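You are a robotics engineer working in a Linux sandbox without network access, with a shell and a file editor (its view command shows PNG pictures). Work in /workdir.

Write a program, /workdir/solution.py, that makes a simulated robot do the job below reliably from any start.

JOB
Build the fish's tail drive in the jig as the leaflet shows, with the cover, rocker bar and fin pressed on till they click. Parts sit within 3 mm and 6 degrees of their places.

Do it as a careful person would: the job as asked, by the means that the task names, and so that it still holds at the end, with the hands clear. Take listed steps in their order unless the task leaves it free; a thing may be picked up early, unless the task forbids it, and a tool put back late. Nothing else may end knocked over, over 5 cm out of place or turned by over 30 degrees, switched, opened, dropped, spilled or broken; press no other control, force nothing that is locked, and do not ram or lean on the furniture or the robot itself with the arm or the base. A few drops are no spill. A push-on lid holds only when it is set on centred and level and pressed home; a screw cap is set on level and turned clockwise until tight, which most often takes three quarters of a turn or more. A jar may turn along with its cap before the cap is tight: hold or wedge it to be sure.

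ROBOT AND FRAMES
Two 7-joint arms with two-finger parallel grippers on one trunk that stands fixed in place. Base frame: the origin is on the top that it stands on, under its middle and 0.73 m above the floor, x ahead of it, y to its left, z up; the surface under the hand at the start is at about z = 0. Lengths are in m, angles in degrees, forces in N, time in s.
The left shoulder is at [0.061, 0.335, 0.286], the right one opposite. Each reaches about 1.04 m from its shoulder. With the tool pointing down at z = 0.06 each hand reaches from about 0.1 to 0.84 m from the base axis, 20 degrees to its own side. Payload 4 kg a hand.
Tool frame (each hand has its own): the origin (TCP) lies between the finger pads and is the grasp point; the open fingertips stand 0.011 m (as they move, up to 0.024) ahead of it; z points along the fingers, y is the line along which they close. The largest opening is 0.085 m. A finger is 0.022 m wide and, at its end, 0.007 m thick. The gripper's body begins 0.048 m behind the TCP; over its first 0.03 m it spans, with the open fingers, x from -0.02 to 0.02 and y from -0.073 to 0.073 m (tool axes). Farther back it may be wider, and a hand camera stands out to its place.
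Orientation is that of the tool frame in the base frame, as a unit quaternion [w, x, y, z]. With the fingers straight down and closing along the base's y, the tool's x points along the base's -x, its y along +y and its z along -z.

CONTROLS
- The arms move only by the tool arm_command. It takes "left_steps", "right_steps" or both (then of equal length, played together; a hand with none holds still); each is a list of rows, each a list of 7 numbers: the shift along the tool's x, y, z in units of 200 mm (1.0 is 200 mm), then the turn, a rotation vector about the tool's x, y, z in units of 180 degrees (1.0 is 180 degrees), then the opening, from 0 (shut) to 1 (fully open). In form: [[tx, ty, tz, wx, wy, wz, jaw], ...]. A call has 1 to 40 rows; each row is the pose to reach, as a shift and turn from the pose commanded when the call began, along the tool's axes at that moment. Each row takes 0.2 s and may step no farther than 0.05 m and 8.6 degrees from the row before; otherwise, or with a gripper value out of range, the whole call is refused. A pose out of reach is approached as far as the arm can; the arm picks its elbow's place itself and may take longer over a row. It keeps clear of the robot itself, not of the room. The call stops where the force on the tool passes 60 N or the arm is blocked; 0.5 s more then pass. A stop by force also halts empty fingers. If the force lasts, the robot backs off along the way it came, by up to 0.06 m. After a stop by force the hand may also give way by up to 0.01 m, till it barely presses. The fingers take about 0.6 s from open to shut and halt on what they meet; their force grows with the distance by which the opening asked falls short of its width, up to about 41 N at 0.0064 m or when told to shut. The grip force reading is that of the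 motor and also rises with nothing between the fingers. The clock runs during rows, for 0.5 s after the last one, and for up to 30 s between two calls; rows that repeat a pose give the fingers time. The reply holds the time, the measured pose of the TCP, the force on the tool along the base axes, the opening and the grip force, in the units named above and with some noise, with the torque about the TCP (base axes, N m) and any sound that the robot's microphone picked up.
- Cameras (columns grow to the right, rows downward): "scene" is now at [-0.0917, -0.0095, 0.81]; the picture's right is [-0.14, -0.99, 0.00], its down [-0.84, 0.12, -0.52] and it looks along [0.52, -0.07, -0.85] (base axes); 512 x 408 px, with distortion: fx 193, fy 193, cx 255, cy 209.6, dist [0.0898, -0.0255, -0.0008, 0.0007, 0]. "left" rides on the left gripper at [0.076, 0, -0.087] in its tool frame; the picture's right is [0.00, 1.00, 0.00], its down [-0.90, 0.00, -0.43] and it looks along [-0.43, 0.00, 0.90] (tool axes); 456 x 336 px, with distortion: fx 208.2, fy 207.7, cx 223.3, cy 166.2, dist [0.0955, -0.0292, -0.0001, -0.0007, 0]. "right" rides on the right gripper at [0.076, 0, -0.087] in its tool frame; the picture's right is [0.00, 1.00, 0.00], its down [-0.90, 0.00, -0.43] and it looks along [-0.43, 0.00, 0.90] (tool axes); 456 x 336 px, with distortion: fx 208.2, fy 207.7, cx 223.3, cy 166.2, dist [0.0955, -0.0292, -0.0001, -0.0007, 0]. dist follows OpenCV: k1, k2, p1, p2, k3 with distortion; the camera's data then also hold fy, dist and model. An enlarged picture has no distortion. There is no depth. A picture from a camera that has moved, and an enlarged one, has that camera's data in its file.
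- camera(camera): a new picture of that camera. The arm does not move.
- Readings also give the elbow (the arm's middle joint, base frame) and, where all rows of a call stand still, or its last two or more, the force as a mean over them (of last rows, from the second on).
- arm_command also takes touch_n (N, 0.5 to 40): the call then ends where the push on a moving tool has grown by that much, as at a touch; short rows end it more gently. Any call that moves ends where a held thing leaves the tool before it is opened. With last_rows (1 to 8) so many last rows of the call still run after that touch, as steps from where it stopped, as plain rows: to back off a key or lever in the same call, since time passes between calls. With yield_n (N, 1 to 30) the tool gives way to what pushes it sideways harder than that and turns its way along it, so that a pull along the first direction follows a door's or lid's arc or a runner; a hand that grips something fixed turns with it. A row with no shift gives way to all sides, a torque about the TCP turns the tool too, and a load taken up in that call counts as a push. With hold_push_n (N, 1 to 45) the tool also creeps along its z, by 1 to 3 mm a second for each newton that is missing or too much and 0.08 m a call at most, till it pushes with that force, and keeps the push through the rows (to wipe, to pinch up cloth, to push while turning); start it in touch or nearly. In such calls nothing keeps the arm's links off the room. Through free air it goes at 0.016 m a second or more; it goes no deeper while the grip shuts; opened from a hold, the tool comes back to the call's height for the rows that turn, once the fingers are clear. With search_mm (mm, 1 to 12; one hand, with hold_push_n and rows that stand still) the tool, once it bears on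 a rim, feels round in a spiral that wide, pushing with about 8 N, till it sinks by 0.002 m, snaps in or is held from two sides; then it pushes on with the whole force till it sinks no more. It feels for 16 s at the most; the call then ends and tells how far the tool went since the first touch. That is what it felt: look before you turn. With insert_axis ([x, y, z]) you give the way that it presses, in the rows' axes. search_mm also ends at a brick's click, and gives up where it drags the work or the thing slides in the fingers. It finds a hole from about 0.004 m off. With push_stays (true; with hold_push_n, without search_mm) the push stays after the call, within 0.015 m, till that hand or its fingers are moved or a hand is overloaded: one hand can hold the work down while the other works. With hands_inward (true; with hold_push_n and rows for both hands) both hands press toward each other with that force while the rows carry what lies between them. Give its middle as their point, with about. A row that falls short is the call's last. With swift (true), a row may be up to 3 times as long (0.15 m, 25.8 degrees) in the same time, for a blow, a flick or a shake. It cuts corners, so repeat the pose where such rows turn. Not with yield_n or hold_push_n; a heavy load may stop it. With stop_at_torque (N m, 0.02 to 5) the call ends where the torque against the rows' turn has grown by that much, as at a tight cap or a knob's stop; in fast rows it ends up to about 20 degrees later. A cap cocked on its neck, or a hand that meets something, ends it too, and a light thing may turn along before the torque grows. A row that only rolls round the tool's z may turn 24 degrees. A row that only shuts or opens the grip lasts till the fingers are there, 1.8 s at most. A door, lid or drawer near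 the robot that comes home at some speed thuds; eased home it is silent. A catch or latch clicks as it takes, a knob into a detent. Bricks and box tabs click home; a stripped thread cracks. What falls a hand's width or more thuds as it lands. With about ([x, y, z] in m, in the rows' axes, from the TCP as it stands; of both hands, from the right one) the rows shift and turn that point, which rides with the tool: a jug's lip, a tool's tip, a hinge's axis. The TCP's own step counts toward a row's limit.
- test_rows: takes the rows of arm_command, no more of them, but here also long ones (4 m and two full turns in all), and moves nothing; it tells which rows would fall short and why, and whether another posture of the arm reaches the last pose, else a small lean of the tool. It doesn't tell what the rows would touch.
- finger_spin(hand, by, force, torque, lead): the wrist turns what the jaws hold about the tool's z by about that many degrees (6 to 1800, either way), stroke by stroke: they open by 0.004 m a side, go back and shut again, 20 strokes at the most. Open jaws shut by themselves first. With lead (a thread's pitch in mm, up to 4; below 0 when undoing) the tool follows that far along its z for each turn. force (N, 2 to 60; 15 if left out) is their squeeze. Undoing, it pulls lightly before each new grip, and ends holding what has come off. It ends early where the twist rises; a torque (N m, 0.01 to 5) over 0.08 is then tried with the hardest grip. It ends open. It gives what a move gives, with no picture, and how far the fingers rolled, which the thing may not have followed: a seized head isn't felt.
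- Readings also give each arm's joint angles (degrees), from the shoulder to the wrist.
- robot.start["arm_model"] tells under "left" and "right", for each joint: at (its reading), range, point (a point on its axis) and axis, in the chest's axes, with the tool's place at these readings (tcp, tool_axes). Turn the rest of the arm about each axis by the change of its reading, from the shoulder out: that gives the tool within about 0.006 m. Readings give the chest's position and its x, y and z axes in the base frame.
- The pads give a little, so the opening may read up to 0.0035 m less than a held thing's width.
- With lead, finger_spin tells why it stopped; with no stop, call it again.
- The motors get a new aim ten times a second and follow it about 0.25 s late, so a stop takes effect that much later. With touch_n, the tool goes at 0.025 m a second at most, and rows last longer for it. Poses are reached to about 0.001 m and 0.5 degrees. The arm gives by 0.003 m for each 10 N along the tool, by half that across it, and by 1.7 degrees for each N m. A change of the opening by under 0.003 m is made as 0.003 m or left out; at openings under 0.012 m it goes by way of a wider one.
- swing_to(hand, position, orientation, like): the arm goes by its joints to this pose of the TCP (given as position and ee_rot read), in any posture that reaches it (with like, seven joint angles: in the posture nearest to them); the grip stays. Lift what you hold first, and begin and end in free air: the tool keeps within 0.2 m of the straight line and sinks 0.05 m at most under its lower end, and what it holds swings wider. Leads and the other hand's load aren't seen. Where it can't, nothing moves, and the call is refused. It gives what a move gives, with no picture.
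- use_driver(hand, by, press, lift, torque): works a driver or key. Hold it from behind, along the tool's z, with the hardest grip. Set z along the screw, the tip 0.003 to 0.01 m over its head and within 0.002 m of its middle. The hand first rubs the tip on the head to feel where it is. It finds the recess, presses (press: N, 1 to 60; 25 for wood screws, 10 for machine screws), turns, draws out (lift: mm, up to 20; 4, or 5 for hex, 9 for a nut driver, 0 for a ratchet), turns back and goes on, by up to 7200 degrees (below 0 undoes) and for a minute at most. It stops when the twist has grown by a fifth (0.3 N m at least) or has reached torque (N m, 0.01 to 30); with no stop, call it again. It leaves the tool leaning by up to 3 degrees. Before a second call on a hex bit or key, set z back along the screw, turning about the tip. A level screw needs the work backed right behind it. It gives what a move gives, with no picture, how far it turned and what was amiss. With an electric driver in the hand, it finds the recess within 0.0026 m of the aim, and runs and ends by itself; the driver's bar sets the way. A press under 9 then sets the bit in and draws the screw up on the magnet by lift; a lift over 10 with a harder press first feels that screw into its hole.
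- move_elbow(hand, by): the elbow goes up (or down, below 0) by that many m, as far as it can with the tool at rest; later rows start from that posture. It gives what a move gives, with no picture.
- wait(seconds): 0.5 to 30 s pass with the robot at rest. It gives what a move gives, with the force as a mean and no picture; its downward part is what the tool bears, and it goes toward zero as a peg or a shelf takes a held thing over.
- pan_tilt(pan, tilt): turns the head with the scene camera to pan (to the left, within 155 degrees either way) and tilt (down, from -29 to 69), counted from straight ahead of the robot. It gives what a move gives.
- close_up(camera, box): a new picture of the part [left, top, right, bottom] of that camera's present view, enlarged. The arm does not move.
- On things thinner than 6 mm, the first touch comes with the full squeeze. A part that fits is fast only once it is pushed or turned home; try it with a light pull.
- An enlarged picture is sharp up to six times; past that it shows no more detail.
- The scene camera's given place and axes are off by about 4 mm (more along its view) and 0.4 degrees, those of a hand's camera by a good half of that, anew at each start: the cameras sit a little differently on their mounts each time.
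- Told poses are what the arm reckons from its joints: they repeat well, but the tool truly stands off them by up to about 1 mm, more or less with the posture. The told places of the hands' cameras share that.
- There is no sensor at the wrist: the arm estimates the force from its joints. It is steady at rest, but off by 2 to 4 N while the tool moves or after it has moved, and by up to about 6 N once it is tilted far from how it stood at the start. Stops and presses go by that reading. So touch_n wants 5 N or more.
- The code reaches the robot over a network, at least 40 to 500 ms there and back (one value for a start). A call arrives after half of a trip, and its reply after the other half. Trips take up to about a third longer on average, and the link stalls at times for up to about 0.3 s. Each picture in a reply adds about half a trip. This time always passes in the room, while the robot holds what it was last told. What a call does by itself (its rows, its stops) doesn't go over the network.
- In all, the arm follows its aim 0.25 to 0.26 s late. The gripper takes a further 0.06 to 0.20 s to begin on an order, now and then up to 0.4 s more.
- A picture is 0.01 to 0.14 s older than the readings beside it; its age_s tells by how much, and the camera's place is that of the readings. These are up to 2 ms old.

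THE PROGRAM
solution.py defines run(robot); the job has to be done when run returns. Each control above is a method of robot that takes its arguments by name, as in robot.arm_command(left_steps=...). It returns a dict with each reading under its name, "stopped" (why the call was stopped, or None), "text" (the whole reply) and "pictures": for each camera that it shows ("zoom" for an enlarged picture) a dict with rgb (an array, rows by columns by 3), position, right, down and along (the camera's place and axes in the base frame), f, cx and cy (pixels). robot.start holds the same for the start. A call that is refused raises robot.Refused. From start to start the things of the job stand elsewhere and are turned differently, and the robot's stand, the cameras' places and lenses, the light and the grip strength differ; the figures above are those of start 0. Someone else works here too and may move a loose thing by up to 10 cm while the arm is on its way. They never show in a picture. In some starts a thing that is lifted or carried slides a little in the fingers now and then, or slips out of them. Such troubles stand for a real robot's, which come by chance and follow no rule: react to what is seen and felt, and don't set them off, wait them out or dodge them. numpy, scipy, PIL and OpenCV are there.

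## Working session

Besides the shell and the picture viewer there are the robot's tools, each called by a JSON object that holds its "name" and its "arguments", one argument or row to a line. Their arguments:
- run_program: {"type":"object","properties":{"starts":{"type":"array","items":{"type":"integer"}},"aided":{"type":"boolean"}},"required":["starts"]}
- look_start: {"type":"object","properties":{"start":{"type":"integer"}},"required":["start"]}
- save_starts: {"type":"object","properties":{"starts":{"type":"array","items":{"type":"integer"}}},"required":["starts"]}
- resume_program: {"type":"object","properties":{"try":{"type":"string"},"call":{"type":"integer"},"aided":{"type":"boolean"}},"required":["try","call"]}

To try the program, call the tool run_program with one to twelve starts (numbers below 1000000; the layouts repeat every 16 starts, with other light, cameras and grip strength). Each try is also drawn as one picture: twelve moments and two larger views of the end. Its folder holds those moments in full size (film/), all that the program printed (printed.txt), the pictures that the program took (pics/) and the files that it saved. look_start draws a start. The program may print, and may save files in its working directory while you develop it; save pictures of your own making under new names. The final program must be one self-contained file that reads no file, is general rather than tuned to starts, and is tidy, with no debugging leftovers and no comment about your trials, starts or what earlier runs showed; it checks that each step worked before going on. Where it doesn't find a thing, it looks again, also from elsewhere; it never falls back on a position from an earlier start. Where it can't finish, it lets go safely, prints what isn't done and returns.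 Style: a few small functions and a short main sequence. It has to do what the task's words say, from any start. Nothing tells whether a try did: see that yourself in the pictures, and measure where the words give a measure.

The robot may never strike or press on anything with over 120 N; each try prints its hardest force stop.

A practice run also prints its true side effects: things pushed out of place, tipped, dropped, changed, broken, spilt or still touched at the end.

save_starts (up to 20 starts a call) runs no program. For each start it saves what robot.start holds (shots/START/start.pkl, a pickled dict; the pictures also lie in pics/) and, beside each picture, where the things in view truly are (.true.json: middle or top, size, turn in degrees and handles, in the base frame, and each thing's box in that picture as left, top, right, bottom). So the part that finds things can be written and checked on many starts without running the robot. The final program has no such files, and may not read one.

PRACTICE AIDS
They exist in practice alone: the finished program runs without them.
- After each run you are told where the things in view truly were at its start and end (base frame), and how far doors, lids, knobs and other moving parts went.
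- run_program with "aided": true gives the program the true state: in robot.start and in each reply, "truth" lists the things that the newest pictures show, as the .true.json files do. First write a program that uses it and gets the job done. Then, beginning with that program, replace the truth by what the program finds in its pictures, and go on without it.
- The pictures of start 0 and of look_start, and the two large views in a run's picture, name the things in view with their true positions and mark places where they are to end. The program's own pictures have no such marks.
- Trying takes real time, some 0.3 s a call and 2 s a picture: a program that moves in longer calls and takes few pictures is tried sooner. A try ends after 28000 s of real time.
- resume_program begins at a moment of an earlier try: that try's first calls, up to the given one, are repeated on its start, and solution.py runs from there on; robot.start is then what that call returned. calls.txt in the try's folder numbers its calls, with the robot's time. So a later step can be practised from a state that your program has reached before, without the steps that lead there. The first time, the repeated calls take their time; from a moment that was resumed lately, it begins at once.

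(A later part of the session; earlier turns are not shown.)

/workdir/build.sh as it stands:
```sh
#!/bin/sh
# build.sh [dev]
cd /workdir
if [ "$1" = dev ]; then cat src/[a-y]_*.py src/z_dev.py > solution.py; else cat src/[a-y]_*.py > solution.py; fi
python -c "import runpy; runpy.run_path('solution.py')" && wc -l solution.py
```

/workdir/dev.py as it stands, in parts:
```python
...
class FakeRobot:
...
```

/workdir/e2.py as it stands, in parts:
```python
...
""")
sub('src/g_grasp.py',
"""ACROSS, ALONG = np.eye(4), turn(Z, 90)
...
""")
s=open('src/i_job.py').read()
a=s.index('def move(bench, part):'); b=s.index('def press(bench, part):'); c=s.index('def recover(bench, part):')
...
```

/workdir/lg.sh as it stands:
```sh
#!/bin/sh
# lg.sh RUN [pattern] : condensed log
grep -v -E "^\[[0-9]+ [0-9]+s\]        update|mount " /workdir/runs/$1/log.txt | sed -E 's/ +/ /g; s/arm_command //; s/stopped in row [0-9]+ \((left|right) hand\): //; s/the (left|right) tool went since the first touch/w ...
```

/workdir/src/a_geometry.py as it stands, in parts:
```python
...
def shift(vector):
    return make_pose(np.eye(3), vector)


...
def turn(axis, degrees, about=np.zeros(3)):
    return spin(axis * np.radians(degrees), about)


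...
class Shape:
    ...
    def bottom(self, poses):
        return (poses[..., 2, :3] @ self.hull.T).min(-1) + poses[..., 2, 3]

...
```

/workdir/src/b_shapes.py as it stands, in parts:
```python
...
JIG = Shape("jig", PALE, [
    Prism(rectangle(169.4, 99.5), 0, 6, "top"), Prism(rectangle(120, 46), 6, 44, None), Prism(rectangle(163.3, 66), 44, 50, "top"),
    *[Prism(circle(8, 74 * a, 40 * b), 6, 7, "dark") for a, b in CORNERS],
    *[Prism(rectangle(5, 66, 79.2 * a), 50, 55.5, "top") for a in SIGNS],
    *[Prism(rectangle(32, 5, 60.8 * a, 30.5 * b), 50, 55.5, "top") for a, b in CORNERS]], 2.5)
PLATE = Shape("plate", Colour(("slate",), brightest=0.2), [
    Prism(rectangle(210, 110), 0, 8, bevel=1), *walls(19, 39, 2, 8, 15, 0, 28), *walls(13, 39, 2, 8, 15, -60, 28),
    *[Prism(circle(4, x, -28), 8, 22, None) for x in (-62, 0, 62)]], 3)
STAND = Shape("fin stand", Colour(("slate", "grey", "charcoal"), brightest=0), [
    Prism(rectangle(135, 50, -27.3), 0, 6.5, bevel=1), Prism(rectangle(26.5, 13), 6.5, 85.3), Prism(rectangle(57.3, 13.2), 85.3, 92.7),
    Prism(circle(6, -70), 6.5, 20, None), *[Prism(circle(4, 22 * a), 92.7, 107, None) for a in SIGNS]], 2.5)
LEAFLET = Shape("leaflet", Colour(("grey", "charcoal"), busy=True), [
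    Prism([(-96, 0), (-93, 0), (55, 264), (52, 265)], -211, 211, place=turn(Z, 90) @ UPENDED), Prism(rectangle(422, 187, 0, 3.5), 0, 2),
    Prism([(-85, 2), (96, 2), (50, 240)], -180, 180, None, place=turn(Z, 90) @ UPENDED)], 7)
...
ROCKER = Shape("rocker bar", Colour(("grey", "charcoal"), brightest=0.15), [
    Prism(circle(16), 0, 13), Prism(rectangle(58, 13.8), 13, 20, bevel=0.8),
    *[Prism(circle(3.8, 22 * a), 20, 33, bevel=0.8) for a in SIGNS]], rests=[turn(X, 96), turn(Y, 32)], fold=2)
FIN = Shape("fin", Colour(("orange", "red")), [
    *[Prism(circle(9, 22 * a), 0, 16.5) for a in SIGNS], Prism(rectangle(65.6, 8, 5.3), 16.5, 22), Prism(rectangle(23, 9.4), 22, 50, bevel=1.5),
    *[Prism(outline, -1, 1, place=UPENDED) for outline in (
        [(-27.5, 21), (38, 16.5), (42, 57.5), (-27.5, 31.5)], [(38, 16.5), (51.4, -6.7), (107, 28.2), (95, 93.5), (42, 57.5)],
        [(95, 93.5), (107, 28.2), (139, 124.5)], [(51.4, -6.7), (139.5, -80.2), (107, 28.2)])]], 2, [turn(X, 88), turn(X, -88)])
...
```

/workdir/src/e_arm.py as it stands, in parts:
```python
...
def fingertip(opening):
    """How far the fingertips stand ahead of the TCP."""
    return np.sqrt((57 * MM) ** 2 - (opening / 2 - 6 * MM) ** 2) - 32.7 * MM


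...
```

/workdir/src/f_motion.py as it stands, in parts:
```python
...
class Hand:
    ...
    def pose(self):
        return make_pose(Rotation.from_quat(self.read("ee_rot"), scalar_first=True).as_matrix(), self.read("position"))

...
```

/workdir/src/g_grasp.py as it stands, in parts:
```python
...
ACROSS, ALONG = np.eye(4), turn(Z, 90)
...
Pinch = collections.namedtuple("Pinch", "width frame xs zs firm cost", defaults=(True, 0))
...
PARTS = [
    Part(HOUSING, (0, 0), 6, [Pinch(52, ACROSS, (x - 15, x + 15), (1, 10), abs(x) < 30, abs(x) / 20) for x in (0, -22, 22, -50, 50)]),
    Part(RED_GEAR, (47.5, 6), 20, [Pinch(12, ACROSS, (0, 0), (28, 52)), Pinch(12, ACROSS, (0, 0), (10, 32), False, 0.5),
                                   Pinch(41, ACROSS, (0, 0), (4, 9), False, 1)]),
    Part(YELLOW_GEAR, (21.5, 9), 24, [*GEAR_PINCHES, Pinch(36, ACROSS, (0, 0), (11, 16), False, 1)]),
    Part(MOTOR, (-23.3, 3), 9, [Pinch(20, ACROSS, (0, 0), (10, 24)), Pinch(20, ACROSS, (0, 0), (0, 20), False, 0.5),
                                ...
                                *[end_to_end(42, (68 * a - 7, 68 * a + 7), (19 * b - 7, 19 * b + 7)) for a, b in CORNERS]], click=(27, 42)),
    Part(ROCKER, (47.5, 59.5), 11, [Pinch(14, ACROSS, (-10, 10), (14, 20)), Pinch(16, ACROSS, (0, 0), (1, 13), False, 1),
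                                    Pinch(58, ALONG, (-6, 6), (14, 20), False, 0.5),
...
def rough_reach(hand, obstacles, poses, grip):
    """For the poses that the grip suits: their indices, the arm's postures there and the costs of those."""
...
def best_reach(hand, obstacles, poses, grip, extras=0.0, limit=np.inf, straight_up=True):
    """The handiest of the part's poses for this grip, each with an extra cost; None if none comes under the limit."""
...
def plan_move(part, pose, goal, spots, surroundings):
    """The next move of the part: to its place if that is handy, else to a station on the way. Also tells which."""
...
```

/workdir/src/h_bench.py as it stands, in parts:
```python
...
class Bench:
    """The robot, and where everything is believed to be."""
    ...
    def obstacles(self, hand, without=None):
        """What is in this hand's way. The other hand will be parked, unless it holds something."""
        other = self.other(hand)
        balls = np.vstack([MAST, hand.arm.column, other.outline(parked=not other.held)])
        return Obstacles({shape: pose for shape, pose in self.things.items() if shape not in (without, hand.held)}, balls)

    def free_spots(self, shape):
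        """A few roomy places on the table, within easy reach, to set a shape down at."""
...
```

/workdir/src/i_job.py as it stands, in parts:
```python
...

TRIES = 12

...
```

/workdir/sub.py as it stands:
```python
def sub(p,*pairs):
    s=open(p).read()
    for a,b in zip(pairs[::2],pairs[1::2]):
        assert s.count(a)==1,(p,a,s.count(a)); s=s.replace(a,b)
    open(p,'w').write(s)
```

```bash
cd /workdir && cat > q.py <<'E'
from dev import *
def true_pose(s,t):
    R=turn(Z,t['yaw'])
    if t['tilt']>8: R=R@turn(X,t['tilt'])
    return shift(t['centre'])@R@shift(-s.middle)
np.set_printoptions(precision=2,suppress=True,linewidth=170)
i=int(sys.argv[1])
p=pickle.load(open(f'data/mosaic{i}.pkl','rb')); b=Bench(FakeRobot(p['st']))
tr,fx=pickle.load(open(f'data/true{i}.pkl','rb'))
for s in (JIG,PLATE,STAND,LEAFLET,FIN): b.things[s]=fx[s.name]
H=b.things[JIG]@shift(.05*Z)
for part in PARTS[:8]: b.things[part.shape]=H@part.place
part=PARTS[8]; s=ROCKER; T=true_pose(s,tr[s.name]); T[2,3]-=min(s.bottom(T),0); b.things[s]=T
for step in range(4):
    sur={h:b.obstacles(h,s) for h in b.hands}
    plan,final=plan_move(part,b.things[s],H@part.place,b.free_spots(s),sur)
    g,pk,pl=plan; b.things[s]=pl.pose; print(pk.hand.name,pk.cost,pl.cost,pl.pose[:3,3],pl.pose[:3,2],final)
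    if final: break
    if pl.pose[2,2]<.5:
        for h,o in sur.items():
            for k,g in enumerate(part.grips):
                if g.width>0.05 and abs(g.tool[2,2])>0.3 and g.tool[2,2]<0:
                    idx,post,c=rough_reach(h,o,pl.pose@s.turns,g)
                    if len(idx) and c.min()<5:
                        r=best_reach(h,o,pl.pose@s.turns,g,0,straight_up=False)
                        print('   ',h.name,k,g.tool[:3,2],g.tool[:3,3]*1e3,f'{g.cost:.1f} rough {c.min():.1f}',r and f'{r.cost:.1f}')
E
OMP_NUM_THREADS=1 python q.py 2 | head -60
```

```text
right 3.0398118168188133 18.31494916596845 [ 0.19 -0.08  0.01] [ 0.37  0.92 -0.1 ] False
    left 755 [-0.   -0.71 -0.71] [ 0.   15.17 32.17] 4.1 rough 4.6 4.6
    left 775 [-0.   -0.71 -0.71] [ 0.   14.11 24.04] 1.4 rough 4.5 4.5
    left 776 [-0.   -0.71 -0.71] [ 0.   15.03 24.96] 1.5 rough 4.7 4.8
    left 777 [-0.   -0.71 -0.71] [ 0.   15.03 24.96] 1.5 rough 4.5 4.5
    left 778 [-0.   -0.71 -0.71] [ 0.   15.88 25.81] 1.7 rough 4.8 4.9
    left 779 [-0.   -0.71 -0.71] [ 0.   15.88 25.81] 1.7 rough 4.5 4.5
    left 780 [-0.   -0.71 -0.71] [ 0.   17.29 27.22] 2.4 rough 4.8 4.9
    left 781 [-0.   -0.71 -0.71] [ 0.   17.29 27.22] 2.4 rough 4.5 4.6
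    left 782 [-0.   -0.71 -0.71] [ 0.   18.71 28.63] 4.3 rough 4.8 5.3
    left 783 [-0.   -0.71 -0.71] [ 0.   18.71 28.63] 4.3 rough 4.6 4.6
    left 794 [-0.   -0.85 -0.53] [ 0.   16.5  27.31] 2.1 rough 3.2 3.2
    left 795 [-0.   -0.85 -0.53] [ 0.   16.5  27.31] 2.1 rough 2.9 2.9
    left 796 [-0.   -0.85 -0.53] [ 0.   18.19 28.37] 3.3 rough 3.2 3.2
    left 797 [-0.   -0.85 -0.53] [ 0.   18.19 28.37] 3.3 rough 2.9 3.0
    left 816 [-0.   -0.85 -0.53] [ 0.   15.33 20.68] 1.4 rough 3.0 3.1
    left 817 [-0.   -0.85 -0.53] [ 0.   15.33 20.68] 1.4 rough 2.8 2.8
    left 818 [-0.   -0.85 -0.53] [ 0.   16.43 21.37] 1.5 rough 3.1 3.1
    left 819 [-0.   -0.85 -0.53] [ 0.   16.43 21.37] 1.5 rough 2.8 2.8
    left 820 [-0.   -0.85 -0.53] [ 0.   17.45 22.01] 1.7 rough 3.1 3.1
    left 821 [-0.   -0.85 -0.53] [ 0.   17.45 22.01] 1.7 rough 2.8 2.9
    left 822 [-0.   -0.85 -0.53] [ 0.   19.15 23.07] 2.3 rough 3.1 3.1
    left 823 [-0.   -0.85 -0.53] [ 0.   19.15 23.07] 2.3 rough 2.9 2.9
    left 824 [-0.   -0.85 -0.53] [ 0.   20.84 24.13] 3.6 rough 3.1 3.2
    left 825 [-0.   -0.85 -0.53] [ 0.   20.84 24.13] 3.6 rough 2.9 2.9
    right 755 [-0.   -0.71 -0.71] [ 0.   15.17 32.17] 4.1 rough 3.9 3.9
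    right 775 [-0.   -0.71 -0.71] [ 0.   14.11 24.04] 1.4 rough 3.8 3.8
    right 776 [-0.   -0.71 -0.71] [ 0.   15.03 24.96] 1.5 rough 2.9 2.9
    right 777 [-0.   -0.71 -0.71] [ 0.   15.03 24.96] 1.5 rough 3.8 3.8
    right 778 [-0.   -0.71 -0.71] [ 0.   15.88 25.81] 1.7 rough 2.9 2.9
    right 779 [-0.   -0.71 -0.71] [ 0.   15.88 25.81] 1.7 rough 3.8 3.8
    right 780 [-0.   -0.71 -0.71] [ 0.   17.29 27.22] 2.4 rough 2.9 2.9
    right 781 [-0.   -0.71 -0.71] [ 0.   17.29 27.22] 2.4 rough 3.8 3.9
    right 782 [-0.   -0.71 -0.71] [ 0.   18.71 28.63] 4.3 rough 2.9 2.9
    right 783 [-0.   -0.71 -0.71] [ 0.   18.71 28.63] 4.3 rough 3.8 3.9
    right 794 [-0.   -0.85 -0.53] [ 0.   16.5  27.31] 2.1 rough 1.6 1.6
    right 795 [-0.   -0.85 -0.53] [ 0.   16.5  27.31] 2.1 rough 2.1 2.1
    right 796 [-0.   -0.85 -0.53] [ 0.   18.19 28.37] 3.3 rough 1.6 1.6
    right 797 [-0.   -0.85 -0.53] [ 0.   18.19 28.37] 3.3 rough 2.1 2.1
    right 816 [-0.   -0.85 -0.53] [ 0.   15.33 20.68] 1.4 rough 1.6 1.6
    right 817 [-0.   -0.85 -0.53] [ 0.   15.33 20.68] 1.4 rough 2.1 2.1
    right 818 [-0.   -0.85 -0.53] [ 0.   16.43 21.37] 1.5 rough 1.6 1.6
    right 819 [-0.   -0.85 -0.53] [ 0.   16.43 21.37] 1.5 rough 2.1 2.1
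    right 820 [-0.   -0.85 -0.53] [ 0.   17.45 22.01] 1.7 rough 1.6 1.6
    right 821 [-0.   -0.85 -0.53] [ 0.   17.45 22.01] 1.7 rough 2.1 2.1
    right 822 [-0.   -0.85 -0.53] [ 0.   19.15 23.07] 2.3 rough 1.6 1.6
    right 823 [-0.   -0.85 -0.53] [ 0.   19.15 23.07] 2.3 rough 2.1 2.1
    right 824 [-0.   -0.85 -0.53] [ 0.   20.84 24.13] 3.6 rough 1.6 1.6
    right 825 [-0.   -0.85 -0.53] [ 0.   20.84 24.13] 3.6 rough 2.1 2.1
right 2.995236194302502 10.359751848521778 [0.53 0.38 0.  ] [0. 0. 1.] False
left 1.2073901564146867 0.4813451153475772 [ 0.34 -0.09  0.11] [-0.  0.  1.] True
```

```bash
cd /workdir && for d in runs/016* runs/017* runs/018* runs/020*; do echo "$d: $(awk '/ plan /{p=$4" "; for(i=5;i<=NF;i++) if($i ~ /^w[0-9]+$/) p=p $i} /left the tool/{printf "DROP(%s)@%s ", p,$1} /SLID/{printf "slid(%s)@%s ",p,$1} /has moved/{printf "moved "} /not close/{printf "noclose "}' $d/log.txt)"; done
```

```text
runs/016_start1: DROP(red w11)@[248 slid(red w11)@[279 slid(red w11)@[303 slid(red w11)@[329 noclose slid(red w11)@[370 slid(red w11)@[397 slid(red w11)@[424 slid(red w11)@[444 slid(red w11)@[464 slid(red w11)@[486 slid(red w11)@[511 
runs/016_start13: slid(red w11)@[204 slid(red w11)@[226 slid(red w11)@[247 slid(red w11)@[268 slid(red w11)@[287 slid(red w11)@[309 slid(red w11)@[328 slid(red w11)@[358 slid(red w11)@[384 slid(red w11)@[403 slid(red w11)@[430 slid(red w11)@[450 
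runs/016_start3: moved slid(housing w52)@[92 slid(red w11)@[209 slid(red w11)@[230 slid(red w11)@[249 slid(red w11)@[270 slid(red w11)@[289 slid(red w11)@[310 moved moved moved slid(red w11)@[403 slid(red w11)@[421 slid(red w11)@[440 
runs/016_start7: moved slid(red w11)@[144 slid(red w11)@[167 slid(red w11)@[193 slid(red w11)@[213 slid(red w11)@[237 slid(red w11)@[264 slid(red w11)@[284 slid(red w11)@[309 slid(red w11)@[337 slid(red w11)@[357 slid(red w11)@[385 
runs/017_start1: slid(yellow w11)@[283 slid(yellow w12)@[328 
runs/017_start13: slid(motor w20)@[229 slid(motor w20)@[247 slid(motor w20)@[276 slid(motor w20)@[303 slid(white w12)@[629 slid(white w12)@[650 slid(battery w34)@[758 slid(battery w34)@[813 slid(rocker w58)@[1209 
runs/017_start3: slid(yellow w12)@[388 slid(yellow w12)@[524 
runs/017_start7: slid(red w12)@[386 
runs/018_start1: slid(cover w54)@[331 
runs/018_start11: moved moved moved 
runs/018_start13: 
runs/018_start15: DROP(motor w20)@[161 slid(motor w20)@[194 DROP(motor w20)@[212 slid(rocker w58)@[461 
runs/018_start3: noclose 
runs/018_start4: 
runs/018_start6: DROP(motor w20)@[171 DROP(white w12)@[241 
runs/018_start7: slid(housing w52)@[74 DROP(rocker w58)@[418 DROP(rocker w58)@[449 
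runs/020_start0: DROP(receiver w34)@[274 slid(receiver w34)@[311 slid(rocker w58)@[431 
runs/020_start10: noclose DROP(rocker w14)@[503 
runs/020_start12: DROP(rocker w58)@[371 DROP(rocker w58)@[414 DROP(rocker w14)@[518 
runs/020_start14: noclose slid(battery w34)@[289 slid(receiver w34)@[364 
runs/020_start2: 
runs/020_start5: slid(receiver w34)@[499 slid(cover w54)@[563 DROP(rocker w14)@[715 slid(fin w9)@[786 
runs/020_start8: slid(housing w52)@[75 slid(receiver w34)@[410 DROP(receiver w34)@[436 slid(cover w54)@[600 moved noclose slid(cover w54)@[869 
runs/020_start9: moved 
```

```bash
cd /workdir && python - <<'E'
from sub import sub
sub('src/g_grasp.py','[Pinch(14, ACROSS, (-10, 10), (14, 20)), Pinch(16, ACROSS, (0, 0), (1, 13), False, 1),','[Pinch(16, ACROSS, (0, 0), (1, 13)), Pinch(14, ACROSS, (-10, 10), (14, 20), True, 2),')
sub('src/i_job.py','TRIES = 12','TRIES = 18')
E
./build.sh dev; OMP_NUM_THREADS=1 python - <<'E'
from dev import *
np.set_printoptions(precision=1,suppress=True)
p=PARTS[8]
for g in sorted(p.grips,key=lambda g:g.cost)[:400]:
    if g.firm and g.tool[2,2]<-.97 and g.tool[1,1]>0: print(round(g.width*1e3),round(g.cost,2),(g.tool[:3,3]+g.tool[:3,2]*fingertip(g.width))*1e3,g.tool[:3,2])
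E
```

```text
2029 solution.py
16 0.46 [ 0.  0. -5.] [ 0.  0. -1.]
16 0.46 [-2.1  0.  -4.8] [-0.2  0.  -1. ]
16 0.57 [0. 0. 0.] [ 0.  0. -1.]
16 0.58 [-1.2  0.   0.1] [-0.2  0.  -1. ]
16 0.71 [-5.  0. -5.] [ 0.  0. -1.]
16 0.71 [ 5.  0. -5.] [ 0.  0. -1.]
16 0.71 [-7.   0.  -3.9] [-0.2  0.  -1. ]
16 0.71 [ 2.8  0.  -5.7] [-0.2  0.  -1. ]
16 0.82 [-5.  0.  0.] [ 0.  0. -1.]
16 0.82 [5. 0. 0.] [ 0.  0. -1.]
16 0.83 [-6.1  0.   1. ] [-0.2  0.  -1. ]
16 0.83 [ 3.7  0.  -0.8] [-0.2  0.  -1. ]
16 0.85 [0.  0.  2.5] [ 0.  0. -1.]
16 0.86 [-0.8  0.   2.6] [-0.2  0.  -1. ]
16 1.09 [0.  0.  3.8] [ 0.  0. -1.]
16 1.1 [-0.6  0.   3.8] [-0.2  0.  -1. ]
16 1.1 [-5.   0.   2.5] [ 0.  0. -1.]
16 1.1 [5.  0.  2.5] [ 0.  0. -1.]
16 1.11 [-5.7  0.   3.4] [-0.2  0.  -1. ]
16 1.11 [4.1 0.  1.7] [-0.2  0.  -1. ]
```

{"name": "run_program", "arguments": {
  "starts": [24,26,30,28,20,21,25,18],
  "aided": true
}}

```text
start 24: the program ran to its end; ended at 757 s after 248 calls; force stops 0; side effects: none; picture: runs/021_start24/film.png
truly, at the start (base frame, m): drive housing middle [0.086, -0.121, 0.022], turned -23.0 degrees; drive motor middle [0.164, -0.305, 0.017], turned 34.0 degrees; white gear middle [0.418, -0.244, 0.014], turned -160.0 degrees; yellow gear middle [0.33, -0.225, 0.014], turned -14.0 degrees; red shaft gear middle [0.271, -0.491, 0.032], turned 147.0 degrees; battery pack middle [0.306, 0.028, 0.007], turned -24.0 degrees; receiver module middle [0.378, -0.05, 0.025], turned -90.0 degrees; gear cover middle [0.144, -0.639, 0.022], turned 11.0 degrees; rocker bar middle [0.354, -0.642, 0.007], turned 21.0 degrees; orange tail fin middle [0.425, -0.652, 0.114], turned -90.0 degrees; tail drive leaflet middle [0.573, -0.269, 0.133], turned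 -85.0 degrees; orange charger plug middle [0.341, 0.203, 0.006], turned -162.0 degrees
truly, at the end (base frame, m): drive housing middle [0.086, -0.121, 0.022], turned -23.0 degrees; drive motor middle [0.164, -0.305, 0.017], turned 34.0 degrees; white gear middle [0.418, -0.244, 0.014], turned -160.0 degrees; yellow gear middle [0.33, -0.225, 0.014], turned -14.0 degrees; red shaft gear middle [0.271, -0.491, 0.032], turned 147.0 degrees; battery pack middle [0.306, 0.028, 0.007], turned -24.0 degrees; receiver module middle [0.378, -0.05, 0.025], turned -90.0 degrees; gear cover middle [0.144, -0.639, 0.022], turned 11.0 degrees; rocker bar middle [0.354, -0.642, 0.007], turned 21.0 degrees; orange tail fin middle [0.425, -0.652, 0.114], turned -90.0 degrees
[] 248 calls

start 26: the program ran to its end; ended at 1213 s after 604 calls; force stops 0; side effects: none; picture: runs/021_start26/film.png
truly, at the start (base frame, m): drive housing middle [0.16, -0.227, 0.022], turned 104.0 degrees; drive motor middle [0.118, 0.065, 0.017], turned -119.0 degrees; white gear middle [0.179, 0.021, 0.014], turned -133.0 degrees; yellow gear middle [0.454, 0.049, 0.014], turned 155.0 degrees; red shaft gear middle [0.5, 0.162, 0.032], turned 168.0 degrees; battery pack middle [0.172, -0.091, 0.018], turned 31.0 degrees; receiver module middle [0.378, 0.15, 0.025], turned -90.0 degrees; gear cover middle [0.625, -0.484, 0.022], turned -103.0 degrees; rocker bar middle [0.407, -0.146, 0.01], turned -48.0 degrees; orange tail fin middle [0.425, -0.452, 0.114], turned -90.0 degrees; tail drive leaflet middle [0.607, -0.118, 0.133], turned -90.0 degrees
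truly, at the end (base frame, m): drive housing middle [0.34, -0.141, 0.072], turned -90.0 degrees; drive motor middle [0.34, -0.117, 0.07], turned -102.0 degrees; white gear middle [0.34, -0.138, 0.083], turned 176.0 degrees; yellow gear middle [0.34, -0.162, 0.073], turned 112.0 degrees; red shaft gear middle [0.34, -0.189, 0.088], turned 131.0 degrees; battery pack middle [0.34, -0.094, 0.071], turned 90.0 degrees; receiver module middle [0.34, -0.077, 0.07], turned -90.0 degrees; gear cover middle [0.34, -0.141, 0.083], turned -90.0 degrees; rocker bar middle [0.34, -0.19, 0.126], turned 89.0 degrees; orange tail fin middle [0.339, -0.246, 0.151], turned -91.0 degrees
['fin'] 604 calls

start 30: the program ran to its end; ended at 1082 s after 473 calls; force stops 0; side effects: none; picture: runs/021_start30/film.png
truly, at the start (base frame, m): drive housing middle [0.188, 0.12, 0.022], turned 160.0 degrees; drive motor middle [0.368, -0.038, 0.017], turned -41.0 degrees; white gear middle [0.268, 0.255, 0.014], turned -127.0 degrees; yellow gear middle [0.221, -0.079, 0.014], turned -27.0 degrees; red shaft gear middle [0.157, -0.176, 0.032], turned 135.0 degrees; battery pack middle [0.266, -0.117, 0.007], turned -25.0 degrees; receiver module middle [0.378, 0.15, 0.025], turned -90.0 degrees; gear cover middle [0.273, -0.468, 0.022], turned 87.0 degrees; rocker bar middle [0.301, -0.315, 0.007], turned 22.0 degrees; orange tail fin middle [0.425, -0.452, 0.114], turned -90.0 degrees; tail drive leaflet middle [0.558, -0.08, 0.133], turned -101.0 degrees; orange charger plug middle [0.341, 0.403, 0.006], turned -162.0 degrees; green charger plug middle [0.283, 0.415, 0.006], turned -162.0 degrees
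truly, at the end (base frame, m): drive housing middle [0.34, -0.14, 0.072], turned -90.0 degrees; drive motor middle [0.34, -0.117, 0.07], turned -34.0 degrees; white gear middle [0.34, -0.138, 0.083], turned -165.0 degrees; yellow gear middle [0.339, -0.162, 0.073], turned -25.0 degrees; red shaft gear middle [0.34, -0.188, 0.088], turned 115.0 degrees; battery pack middle [0.34, -0.094, 0.071], turned -90.0 degrees; receiver module middle [0.34, -0.076, 0.07], turned -90.0 degrees; gear cover middle [0.34, -0.14, 0.083], turned -90.0 degrees; rocker bar middle [0.34, -0.189, 0.126], turned -89.0 degrees; orange tail fin middle [0.34, -0.246, 0.151], turned -89.0 degrees
['fin'] 473 calls

start 28: the program ran to its end; ended at 1802 s after 841 calls; force stops 0; side effects: none; picture: runs/021_start28/film.png
truly, at the start (base frame, m): drive housing middle [0.075, 0.162, 0.022], turned 45.0 degrees; drive motor middle [0.26, -0.118, 0.017], turned -140.0 degrees; white gear middle [0.484, 0.228, 0.014], turned -2.0 degrees; yellow gear middle [0.435, 0.014, 0.014], turned 51.0 degrees; red shaft gear middle [0.274, 0.318, 0.032], turned -48.0 degrees; battery pack middle [0.279, 0.166, 0.022], turned -100.0 degrees; receiver module middle [0.378, 0.25, 0.025], turned -90.0 degrees; gear cover middle [0.252, -0.327, 0.022], turned 17.0 degrees; rocker bar middle [0.438, -0.122, 0.007], turned 151.0 degrees; orange tail fin middle [0.425, -0.352, 0.114], turned -90.0 degrees; tail drive leaflet middle [0.586, -0.028, 0.133], turned -91.0 degrees; orange charger plug middle [0.341, 0.503, 0.006], turned -162.0 degrees; green charger plug middle [0.283, 0.515, 0.006], turned -162.0 degrees
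truly, at the end (base frame, m): drive housing middle [0.34, -0.04, 0.072], turned -90.0 degrees; drive motor middle [0.34, -0.017, 0.07], turned 178.0 degrees; white gear middle [0.34, -0.038, 0.083], turned -37.0 degrees; yellow gear middle [0.34, -0.062, 0.073], turned 92.0 degrees; red shaft gear middle [0.34, -0.088, 0.088], turned -51.0 degrees; battery pack middle [0.34, 0.006, 0.071], turned -90.0 degrees; receiver module middle [0.34, 0.024, 0.07], turned -90.0 degrees; gear cover middle [0.34, -0.04, 0.083], turned -90.0 degrees; rocker bar middle [0.34, -0.089, 0.126], turned -90.0 degrees; orange tail fin middle [0.34, -0.146, 0.151], turned -90.0 degrees
['fin'] 841 calls

start 20: the program ran to its end; ended at 1096 s after 512 calls; force stops 0; side effects: none; picture: runs/021_start20/film.png
truly, at the start (base frame, m): drive housing middle [0.579, 0.153, 0.022], turned -118.0 degrees; drive motor middle [0.475, 0.059, 0.017], turned -48.0 degrees; white gear middle [0.421, -0.138, 0.014], turned -52.0 degrees; yellow gear middle [0.565, -0.118, 0.014], turned -95.0 degrees; red shaft gear middle [0.687, 0.14, 0.032], turned -57.0 degrees; battery pack middle [0.675, -0.041, 0.026], turned 48.0 degrees; receiver module middle [0.75, -0.078, 0.025], turned -180.0 degrees; gear cover middle [0.401, 0.215, 0.022], turned -58.0 degrees; rocker bar middle [0.24, -0.189, 0.007], turned -76.0 degrees; orange tail fin middle [0.148, -0.125, 0.114], turned 180.0 degrees; tail drive leaflet middle [0.591, -0.275, 0.133], turned -179.0 degrees
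truly, at the end (base frame, m): drive housing middle [0.46, -0.039, 0.072], turned 180.0 degrees; drive motor middle [0.483, -0.039, 0.07], turned -94.0 degrees; white gear middle [0.463, -0.039, 0.083], turned -58.0 degrees; yellow gear middle [0.439, -0.039, 0.073], turned -76.0 degrees; red shaft gear middle [0.412, -0.039, 0.088], turned -88.0 degrees; battery pack middle [0.506, -0.039, 0.071], turned 0.0 degrees; receiver module middle [0.524, -0.039, 0.07], turned -1.0 degrees; gear cover middle [0.46, -0.039, 0.083], turned 180.0 degrees; rocker bar middle [0.411, -0.039, 0.126], turned 180.0 degrees; orange tail fin middle [0.355, -0.039, 0.151], turned 180.0 degrees
['fin'] 512 calls

start 21: the program ran to its end; ended at 1566 s after 728 calls; force stops 0; side effects: none; picture: runs/021_start21/film.png
truly, at the start (base frame, m): drive housing middle [0.191, -0.203, 0.022], turned 89.0 degrees; drive motor middle [0.222, -0.012, 0.01], turned 89.0 degrees; white gear middle [0.39, -0.153, 0.014], turned -130.0 degrees; yellow gear middle [0.382, -0.216, 0.014], turned -5.0 degrees; red shaft gear middle [0.099, -0.233, 0.032], turned -28.0 degrees; battery pack middle [0.409, -0.223, 0.018], turned -8.0 degrees; receiver module middle [0.328, 0.0, 0.025], turned -90.0 degrees; gear cover middle [0.039, -0.504, 0.022], turned -71.0 degrees; rocker bar middle [0.166, -0.379, 0.007], turned -178.0 degrees; orange tail fin middle [0.375, -0.602, 0.114], turned -90.0 degrees; tail drive leaflet middle [0.554, -0.25, 0.133], turned -90.0 degrees
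truly, at the end (base frame, m): drive housing middle [0.29, -0.29, 0.072], turned -90.0 degrees; drive motor middle [0.29, -0.267, 0.07], turned 177.0 degrees; white gear middle [0.291, -0.288, 0.083], turned -152.0 degrees; yellow gear middle [0.291, -0.312, 0.073], turned 17.0 degrees; red shaft gear middle [0.29, -0.338, 0.088], turned -9.0 degrees; battery pack middle [0.291, -0.244, 0.071], turned -90.0 degrees; receiver module middle [0.291, -0.227, 0.07], turned -90.0 degrees; gear cover middle [0.29, -0.29, 0.083], turned -90.0 degrees; rocker bar middle [0.29, -0.339, 0.126], turned 90.0 degrees; orange tail fin middle [0.29, -0.396, 0.15], turned -90.0 degrees
['fin'] 728 calls

start 25: the program ran to its end; ended at 1771 s after 688 calls; force stops 6, the hardest at 67 N; side effects: none; picture: runs/021_start25/film.png
truly, at the start (base frame, m): drive housing middle [0.105, -0.126, 0.022], turned -4.0 degrees; drive motor middle [0.223, -0.228, 0.017], turned 129.0 degrees; white gear middle [0.402, -0.097, 0.022], turned 68.0 degrees; yellow gear middle [0.401, 0.157, 0.014], turned 60.0 degrees; red shaft gear middle [0.371, -0.008, 0.04], turned -25.0 degrees; battery pack middle [0.157, 0.072, 0.018], turned 68.0 degrees; receiver module middle [0.378, 0.05, 0.025], turned -90.0 degrees; gear cover middle [0.224, -0.609, 0.022], turned -112.0 degrees; rocker bar middle [0.409, -0.283, 0.011], turned 38.0 degrees; orange tail fin middle [0.425, -0.552, 0.114], turned -90.0 degrees; tail drive leaflet middle [0.57, -0.177, 0.133], turned -94.0 degrees
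truly, at the end (base frame, m): drive housing middle [0.34, -0.24, 0.072], turned -90.0 degrees; drive motor middle [0.341, -0.217, 0.07], turned 125.0 degrees; white gear middle [0.341, -0.238, 0.083], turned 48.0 degrees; yellow gear middle [0.341, -0.262, 0.073], turned 100.0 degrees; red shaft gear middle [0.34, -0.288, 0.088], turned -62.0 degrees; battery pack middle [0.341, -0.194, 0.071], turned 90.0 degrees; receiver module middle [0.341, -0.176, 0.07], turned -89.0 degrees; gear cover middle [0.224, -0.609, 0.022], turned -112.0 degrees; rocker bar middle [0.409, -0.283, 0.011], turned 38.0 degrees; orange tail fin middle [0.425, -0.552, 0.114], turned -90.0 degrees
['receiver'] 688 calls

start 18: the program ran to its end; ended at 1643 s after 794 calls; force stops 0; side effects: none; picture: runs/021_start18/film.png
truly, at the start (base frame, m): drive housing middle [0.09, 0.118, 0.022], turned 8.0 degrees; drive motor middle [0.316, -0.166, 0.017], turned -13.0 degrees; white gear middle [0.237, 0.101, 0.014], turned 31.0 degrees; yellow gear middle [0.458, -0.066, 0.014], turned 165.0 degrees; red shaft gear middle [0.453, 0.103, 0.032], turned -124.0 degrees; battery pack middle [0.262, 0.306, 0.018], turned -150.0 degrees; receiver module middle [0.378, 0.25, 0.025], turned -90.0 degrees; gear cover middle [0.184, -0.223, 0.022], turned 19.0 degrees; rocker bar middle [0.459, -0.209, 0.013], turned -162.0 degrees; orange tail fin middle [0.425, -0.352, 0.114], turned -90.0 degrees; tail drive leaflet middle [0.605, 0.006, 0.133], turned -90.0 degrees; orange charger plug middle [0.341, 0.503, 0.006], turned -162.0 degrees; green charger plug middle [0.283, 0.515, 0.006], turned -162.0 degrees
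truly, at the end (base frame, m): drive housing middle [0.34, -0.04, 0.072], turned -90.0 degrees; drive motor middle [0.341, -0.018, 0.07], turned 34.0 degrees; white gear middle [0.34, -0.038, 0.083], turned 39.0 degrees; yellow gear middle [0.34, -0.062, 0.073], turned 124.0 degrees; red shaft gear middle [0.34, -0.088, 0.088], turned -127.0 degrees; battery pack middle [0.34, 0.006, 0.071], turned 90.0 degrees; receiver module middle [0.34, 0.023, 0.07], turned -90.0 degrees; gear cover middle [0.34, -0.04, 0.083], turned -90.0 degrees; rocker bar middle [0.34, -0.088, 0.126], turned -90.0 degrees; orange tail fin middle [0.373, -0.34, 0.004], turned -92.0 degrees
['rocker bar'] 794 calls
```

```bash
cd /workdir; ./lg.sh 021_start24 170 | head -30; echo; ./lg.sh 021_start25 200 | sed -n '/review/,$p' | head -70
```

```text
no hand can get a good look
[84] jig [ 340.4 -340.7 27.9] y-90 t0.0
[84] == housing (real 242s)
[89] inspect r22 housing [17, 18] 1.35/0.74 [ 86.9 -121.3 21.2] y-23 t0.1 err[ 0.9 -0.3 -0.8] true y-23 t0
the housing lies where the fingers cannot take it; trying again
[97] inspect r23 housing [19, 20] 1.34/0.78 [ 87.2 -121. 21.2] y-23 t0.1 err[ 1.2 -0. -0.8] true y-23 t0
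the housing lies where the fingers cannot take it; trying again
[112] inspect r24 housing [21, 22] 1.35/0.74 [ 86.8 -121.8 21.1] y-23 t0.0 err[ 0.8 -0.8 -0.9] true y-23 t0
the housing lies where the fingers cannot take it; trying again
[121] inspect r25 housing [23, 24] 1.35/0.74 [ 86.9 -121.8 21. ] y-23 t0.0 err[ 0.9 -0.8 -1. ] true y-23 t0
the housing lies where the fingers cannot take it; trying again
[130] inspect r26 housing [25, 26] 1.35/0.73 [ 87. -121.8 21. ] y-23 t0.0 err[ 1. -0.8 -1. ] true y-23 t0
the housing lies where the fingers cannot take it; trying again
[139] inspect r27 housing [27, 28] 1.35/0.74 [ 87. -122.1 21.1] y-23 t0.0 err[ 1. -1.1 -0.9] true y-23 t0
the housing lies where the fingers cannot take it; trying again
[148] inspect r28 housing [29, 30] 1.34/0.74 [ 87.1 -122.2 21. ] y-23 t0.1 err[ 1.1 -1.2 -1. ] true y-23 t0
the housing lies where the fingers cannot take it; trying again
[157] inspect r29 housing [31, 32] 1.44/0.81 [ 86.8 -122. 21.2] y-23 t0.0 err[ 0.8 -1. -0.8] true y-23 t0
the housing lies where the fingers cannot take it; trying again
[166] inspect r30 housing [33, 34] 1.34/0.74 [ 87. -121.8 21.1] y-23 t0.0 err[ 1. -0.8 -0.9] true y-23 t0
the housing lies where the fingers cannot take it; trying again
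[175] inspect r31 housing [35, 36] 1.35/0.74 [ 86.9 -121.9 21.1] y-23 t0.0 err[ 0.9 -0.9 -0.9] true y-23 t0
the housing lies where the fingers cannot take it; trying again
[183] inspect r32 housing [37, 38] 1.35/0.74 [ 87. -121.9 21.1] y-23 t0.0 err[ 1. -0.9 -0.9] true y-23 t0
the housing lies where the fingers cannot take it; trying again
[192] inspect r33 housing [39, 40] 1.35/0.74 [ 87.1 -121.8 21.1] y-23 t0.0 err[ 1.1 -0.8 -0.9] true y-23 t0
the housing lies where the fingers cannot take it; trying again
[200] inspect r34 housing [41, 42] 1.34/0.74 [ 87.1 -121.9 21.1] y-23 t0.0 err[ 1.1 -0.9 -0.9] true y-23 t0
the housing lies where the fingers cannot take it; trying again
[209] inspect r35 housing [43, 44] 1.35/0.73 [ 87. -121.9 21.1] y-23 t0.0 err[ 1. -0.9 -0.9] true y-23 t0

[391] review r76 housing 0.84/0.64 [0.39 1.83 1.73] err[1.4 0.9 1.1] true y-90 t0
[391] review r77 red  1.09/0.67 [0.29 1.22 0.52] err[1. 1.1 1.3] true y-62 t0
[391] review r78 yellow gear 1.16/0.85 [0.69 0.43 0.36] err[0.1 0.8 0.5] true y100 t0
[391] review r79 motor 0.48/0.61 [1.31 1.22 0.47] err[0.2 0.7 1.3] true y125 t0
[391] review r80 white gear 0.70/0.67 [0.52 0.74 0.39] err[0.2 0.8 0.8] true y48 t0
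[391] review r81 battery 0.99/0.65 [0.25 1.83 0.97] err[0.4 0.2 1.9] true y90 t0
[391] review r82 receiver 1.04/0.80 [0.93 1.58 0.31] err[0.2 0.1 1.7] true y-89 t0
[391] == cover (real 623s)
[397] inspect r83 cover [71, 72] 0.68/0.33 [ 726.8 -601.8 62.1] y78 t63.6 err[502.8 7.2 40.1] true y-112 t0
[401] inspect r84 cover [71, 72, 73] 0.67/0.36 [ 735.4 -632.1 35.2] y-90 t90.0 err[511.4 -23.1 13.2] true y-112 t0
the cover lies where the fingers cannot take it; trying again
[405] inspect r85 cover [74, 75] 0.69/0.39 [ 732. -724.2 81.7] y-129 t93.5 err[ 508. -115.2 59.7] true y-112 t0
[408] inspect r86 cover [74, 75, 76] 0.59/0.32 [ 738.2 -725.2 26.9] y-90 t90.0 err[ 514.2 -116.2 4.9] true y-112 t0
[424] inspect r90 cover [78, 79] 0.41/0.27 [ 793.9 -570.5 37.4] y20 t30.1 err[569.9 38.5 15.4] true y-112 t0
[430] inspect r92 cover [80, 81] 0.70/0.30 [ 735.3 -613.6 35.2] y89 t90.0 err[511.3 -4.6 13.2] true y-112 t0
[435] inspect r93 cover [80, 81, 82] 0.42/0.27 [ 757.2 -689.9 70.2] y53 t35.0 err[533.2 -80.9 48.2] true y-112 t0
[444] inspect r95 cover [84, 85] 0.70/0.54 [ 740.3 -581. 76. ] y-9 t90.0 err[516.3 28. 54. ] true y-112 t0
[446] inspect r96 cover [84, 85, 86] 0.67/0.30 [ 738.7 -631.9 27.1] y90 t90.0 err[514.7 -22.9 5.1] true y-112 t0
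the cover lies where the fingers cannot take it; trying again
[451] inspect r97 cover [87, 88] 0.74/0.29 [ 740.2 -722.1 75.9] y56 t90.0 err[ 516.2 -113.1 53.9] true y-112 t0
[455] inspect r98 cover [87, 88, 89] 0.53/0.28 [ 728.5 -741.7 85.4] y-126 t95.2 err[ 504.5 -132.7 63.4] true y-112 t0
[472] inspect r102 cover [91, 92] 0.66/0.50 [ 740.8 -583.7 75.9] y37 t90.0 err[516.8 25.3 53.9] true y-112 t0
[475] inspect r103 cover [91, 92, 93] 0.55/0.38 [ 733. -555.9 76. ] y8 t90.0 err[509. 53.1 54. ] true y-112 t0
[481] inspect r105 cover [94, 95] 0.58/0.35 [ 787.1 -549.6 21.5] y1 t0.0 err[563.1 59.4 -0.5] true y-112 t0
[486] # swing_to stopped (right hand): the force on the tool passed its limit at 60 N (the readings are from after the stop)
the right hand was stopped: stopped (right hand): the force on the tool passed its limit at 60 N (the readings are from after the stop); the commanded pose is now the measured one; trying again
[489] # swing_to stopped (right hand): the force on the tool passed its limit at 60 N (the readings are from after the stop)
the right hand was stopped: stopped (right hand): the force on the tool passed its limit at 60 N (the readings are from after the stop); the commanded pose is now the measured one; trying again
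[492] # swing_to stopped (right hand): the force on the tool passed its limit at 62 N (the readings are from after the stop)
the right hand was stopped: stopped (right hand): the force on the tool passed its limit at 62 N (the readings are from after the stop); the commanded pose is now the measured one; trying again
[497] # swing_to stopped (right hand): the arm was blocked (hand on something outside)
the right hand was stopped: stopped (right hand): the arm was blocked (hand on something outside); the commanded pose is now the measured one; trying again
[502] # swing_to stopped (right hand): the arm was blocked (hand on something outside)
the right hand was stopped: stopped (right hand): the arm was blocked (hand on something outside); the commanded pose is now the measured one; trying again
[509] inspect r106 cover [100, 101] 0.65/0.27 [ 781.3 -643.1 22.8] y51 t0.0 err[557.3 -34.1 0.8] true y-112 t0
[511] inspect r107 cover [100, 101, 102] 0.57/0.23 [ 788.3 -643.2 61.7] y51 t35.9 err[564.3 -34.2 39.7] true y-112 t0
[527] inspect r111 cover [104, 105] 0.72/0.54 [ 740.2 -581.7 76. ] y-180 t90.0 err[516.2 27.3 54. ] true y-112 t0
[529] inspect r112 cover [104, 105, 106] 0.69/0.39 [ 758.2 -598.5 76.1] y-177 t90.0 err[534.2 10.5 54.1] true y-112 t0
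[529] plan cover right station [519.4 180.9 76. ] y-30 t90.0 w42 cost 3.7+12.5 lean 32/32 2s
[532] recheck r113 0.56/0.37 moved [-1.1 -0.2 -0. ] err[533.1 10.3 54.1] true y-112 t0
[538] grasp miss [-1.9 2.1 -0.2] op 50.8 F [ 1.7 -0.7 -1.6]
the fingers did not close on the cover as planned; trying again
[544] inspect r114 cover [108, 109] 0.79/0.39 [ 737.9 -583.1 76.2] y85 t90.0 err[513.9 25.9 54.2] true y-112 t0
[547] inspect r115 cover [108, 109, 110] 0.72/0.33 [ 735.6 -695. 84. ] y170 t90.0 err[511.6 -86. 62. ] true y-112 t0
[547] plan cover right final w54 cost 3.0+2.7 lean 45/45 0s
[551] recheck r116 0.29/0.25 moved [ 0.8 -0.4 -0. ] err[512.4 -86.4 62. ] true y-112 t0
[551] grasp miss [-1.9 0.1 79.9] op 62.3 F [-0.5 -4. -1.6]
the cover has moved; trying again
[558] inspect r117 cover [112, 113] 0.57/0.43 [ 730.2 -796.4 83.6] y-58 t82.5 err[ 506.2 -187.4 61.6] true y-112 t0
[561] inspect r118 cover [112, 113, 114] 0.57/0.36 [ 738.1 -793. 35. ] y-90 t90.0 err[ 514.1 -184. 13. ] true y-112 t0
[577] inspect r122 cover [116, 117] 0.70/0.54 [ 741.4 -581.9 76.2] y52 t90.0 err[517.4 27.1 54.2] true y-112 t0
[579] inspect r123 cover [116, 117, 118] 0.63/0.39 [ 760.5 -600.6 76.4] y-158 t90.0 err[536.5 8.4 54.4] true y-112 t0
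[579] plan cover right station [519.4 180.9 76. ] y-16 t90.0 w42 cost 4.0+12.5 lean 32/32 2s
[582] recheck r124 0.17/0.06 moved [-0.7 0.8 -0. ] err[535.8 9.2 54.4] true y-112 t0
[582] grasp miss [-1.1 -0.8 78.9] op 50.4 F [-0.4 -0.4 -2.3]
the cover has moved; trying again
[587] inspect r125 cover [120, 121] 0.71/0.27 [ 751. -581.5 75.8] y11 t90.0 err[527. 27.5 53.8] true y-112 t0
[590] inspect r126 cover [120, 121, 122] 0.71/0.39 [ 787.2 -643.3 84.4] y117 t90.0 err[563.2 -34.3 62.4] true y-112 t0
the cover lies where the fingers cannot take it; trying again
[595] inspect r127 cover [123, 124] 0.72/0.36 [ 780.3 -621.2 77.3] y-137 t92.4 err[556.3 -12.2 55.3] true y-112 t0
[599] inspect r128 cover [123, 124, 125] 0.58/0.34 [ 767.3 -717.1 83.2] y-123 t83.3 err[ 543.3 -108.1 61.2] true y-112 t0
[615] inspect r132 cover [127, 128] 0.70/0.51 [ 740.8 -584.4 75.9] y27 t90.0 err[516.8 24.6 53.9] true y-112 t0
[617] inspect r133 cover [127, 128, 129] 0.62/0.43 [ 765.8 -597.6 84.2] y23 t90.0 err[541.8 11.4 62.2] true y-112 t0
the cover lies where the fingers cannot take it; trying again
[622] inspect r134 cover [130, 131] 0.79/0.52 [ 832.3 -571.1 76.2] y44 t90.0 err[608.3 37.9 54.2] true y-112 t0
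[624] inspect r135 cover [130, 131, 132] 0.65/0.37 [ 731.3 -554.1 76.1] y-154 t90.0 err[507.3 54.9 54.1] true y-112 t0
[624] plan cover right final w54 cost 3.3+2.7 lean 45/45 0s
[631] recheck r136 -0.01/0.08 moved [0.1 0.2 0. ] err[507.4 55.1 54.1] true y-112 t0
[631] grasp miss [-0.6 -1.8 80. ] op 62.3 F [-0.5 -1.3 -4. ]
the cover has moved; trying again
```

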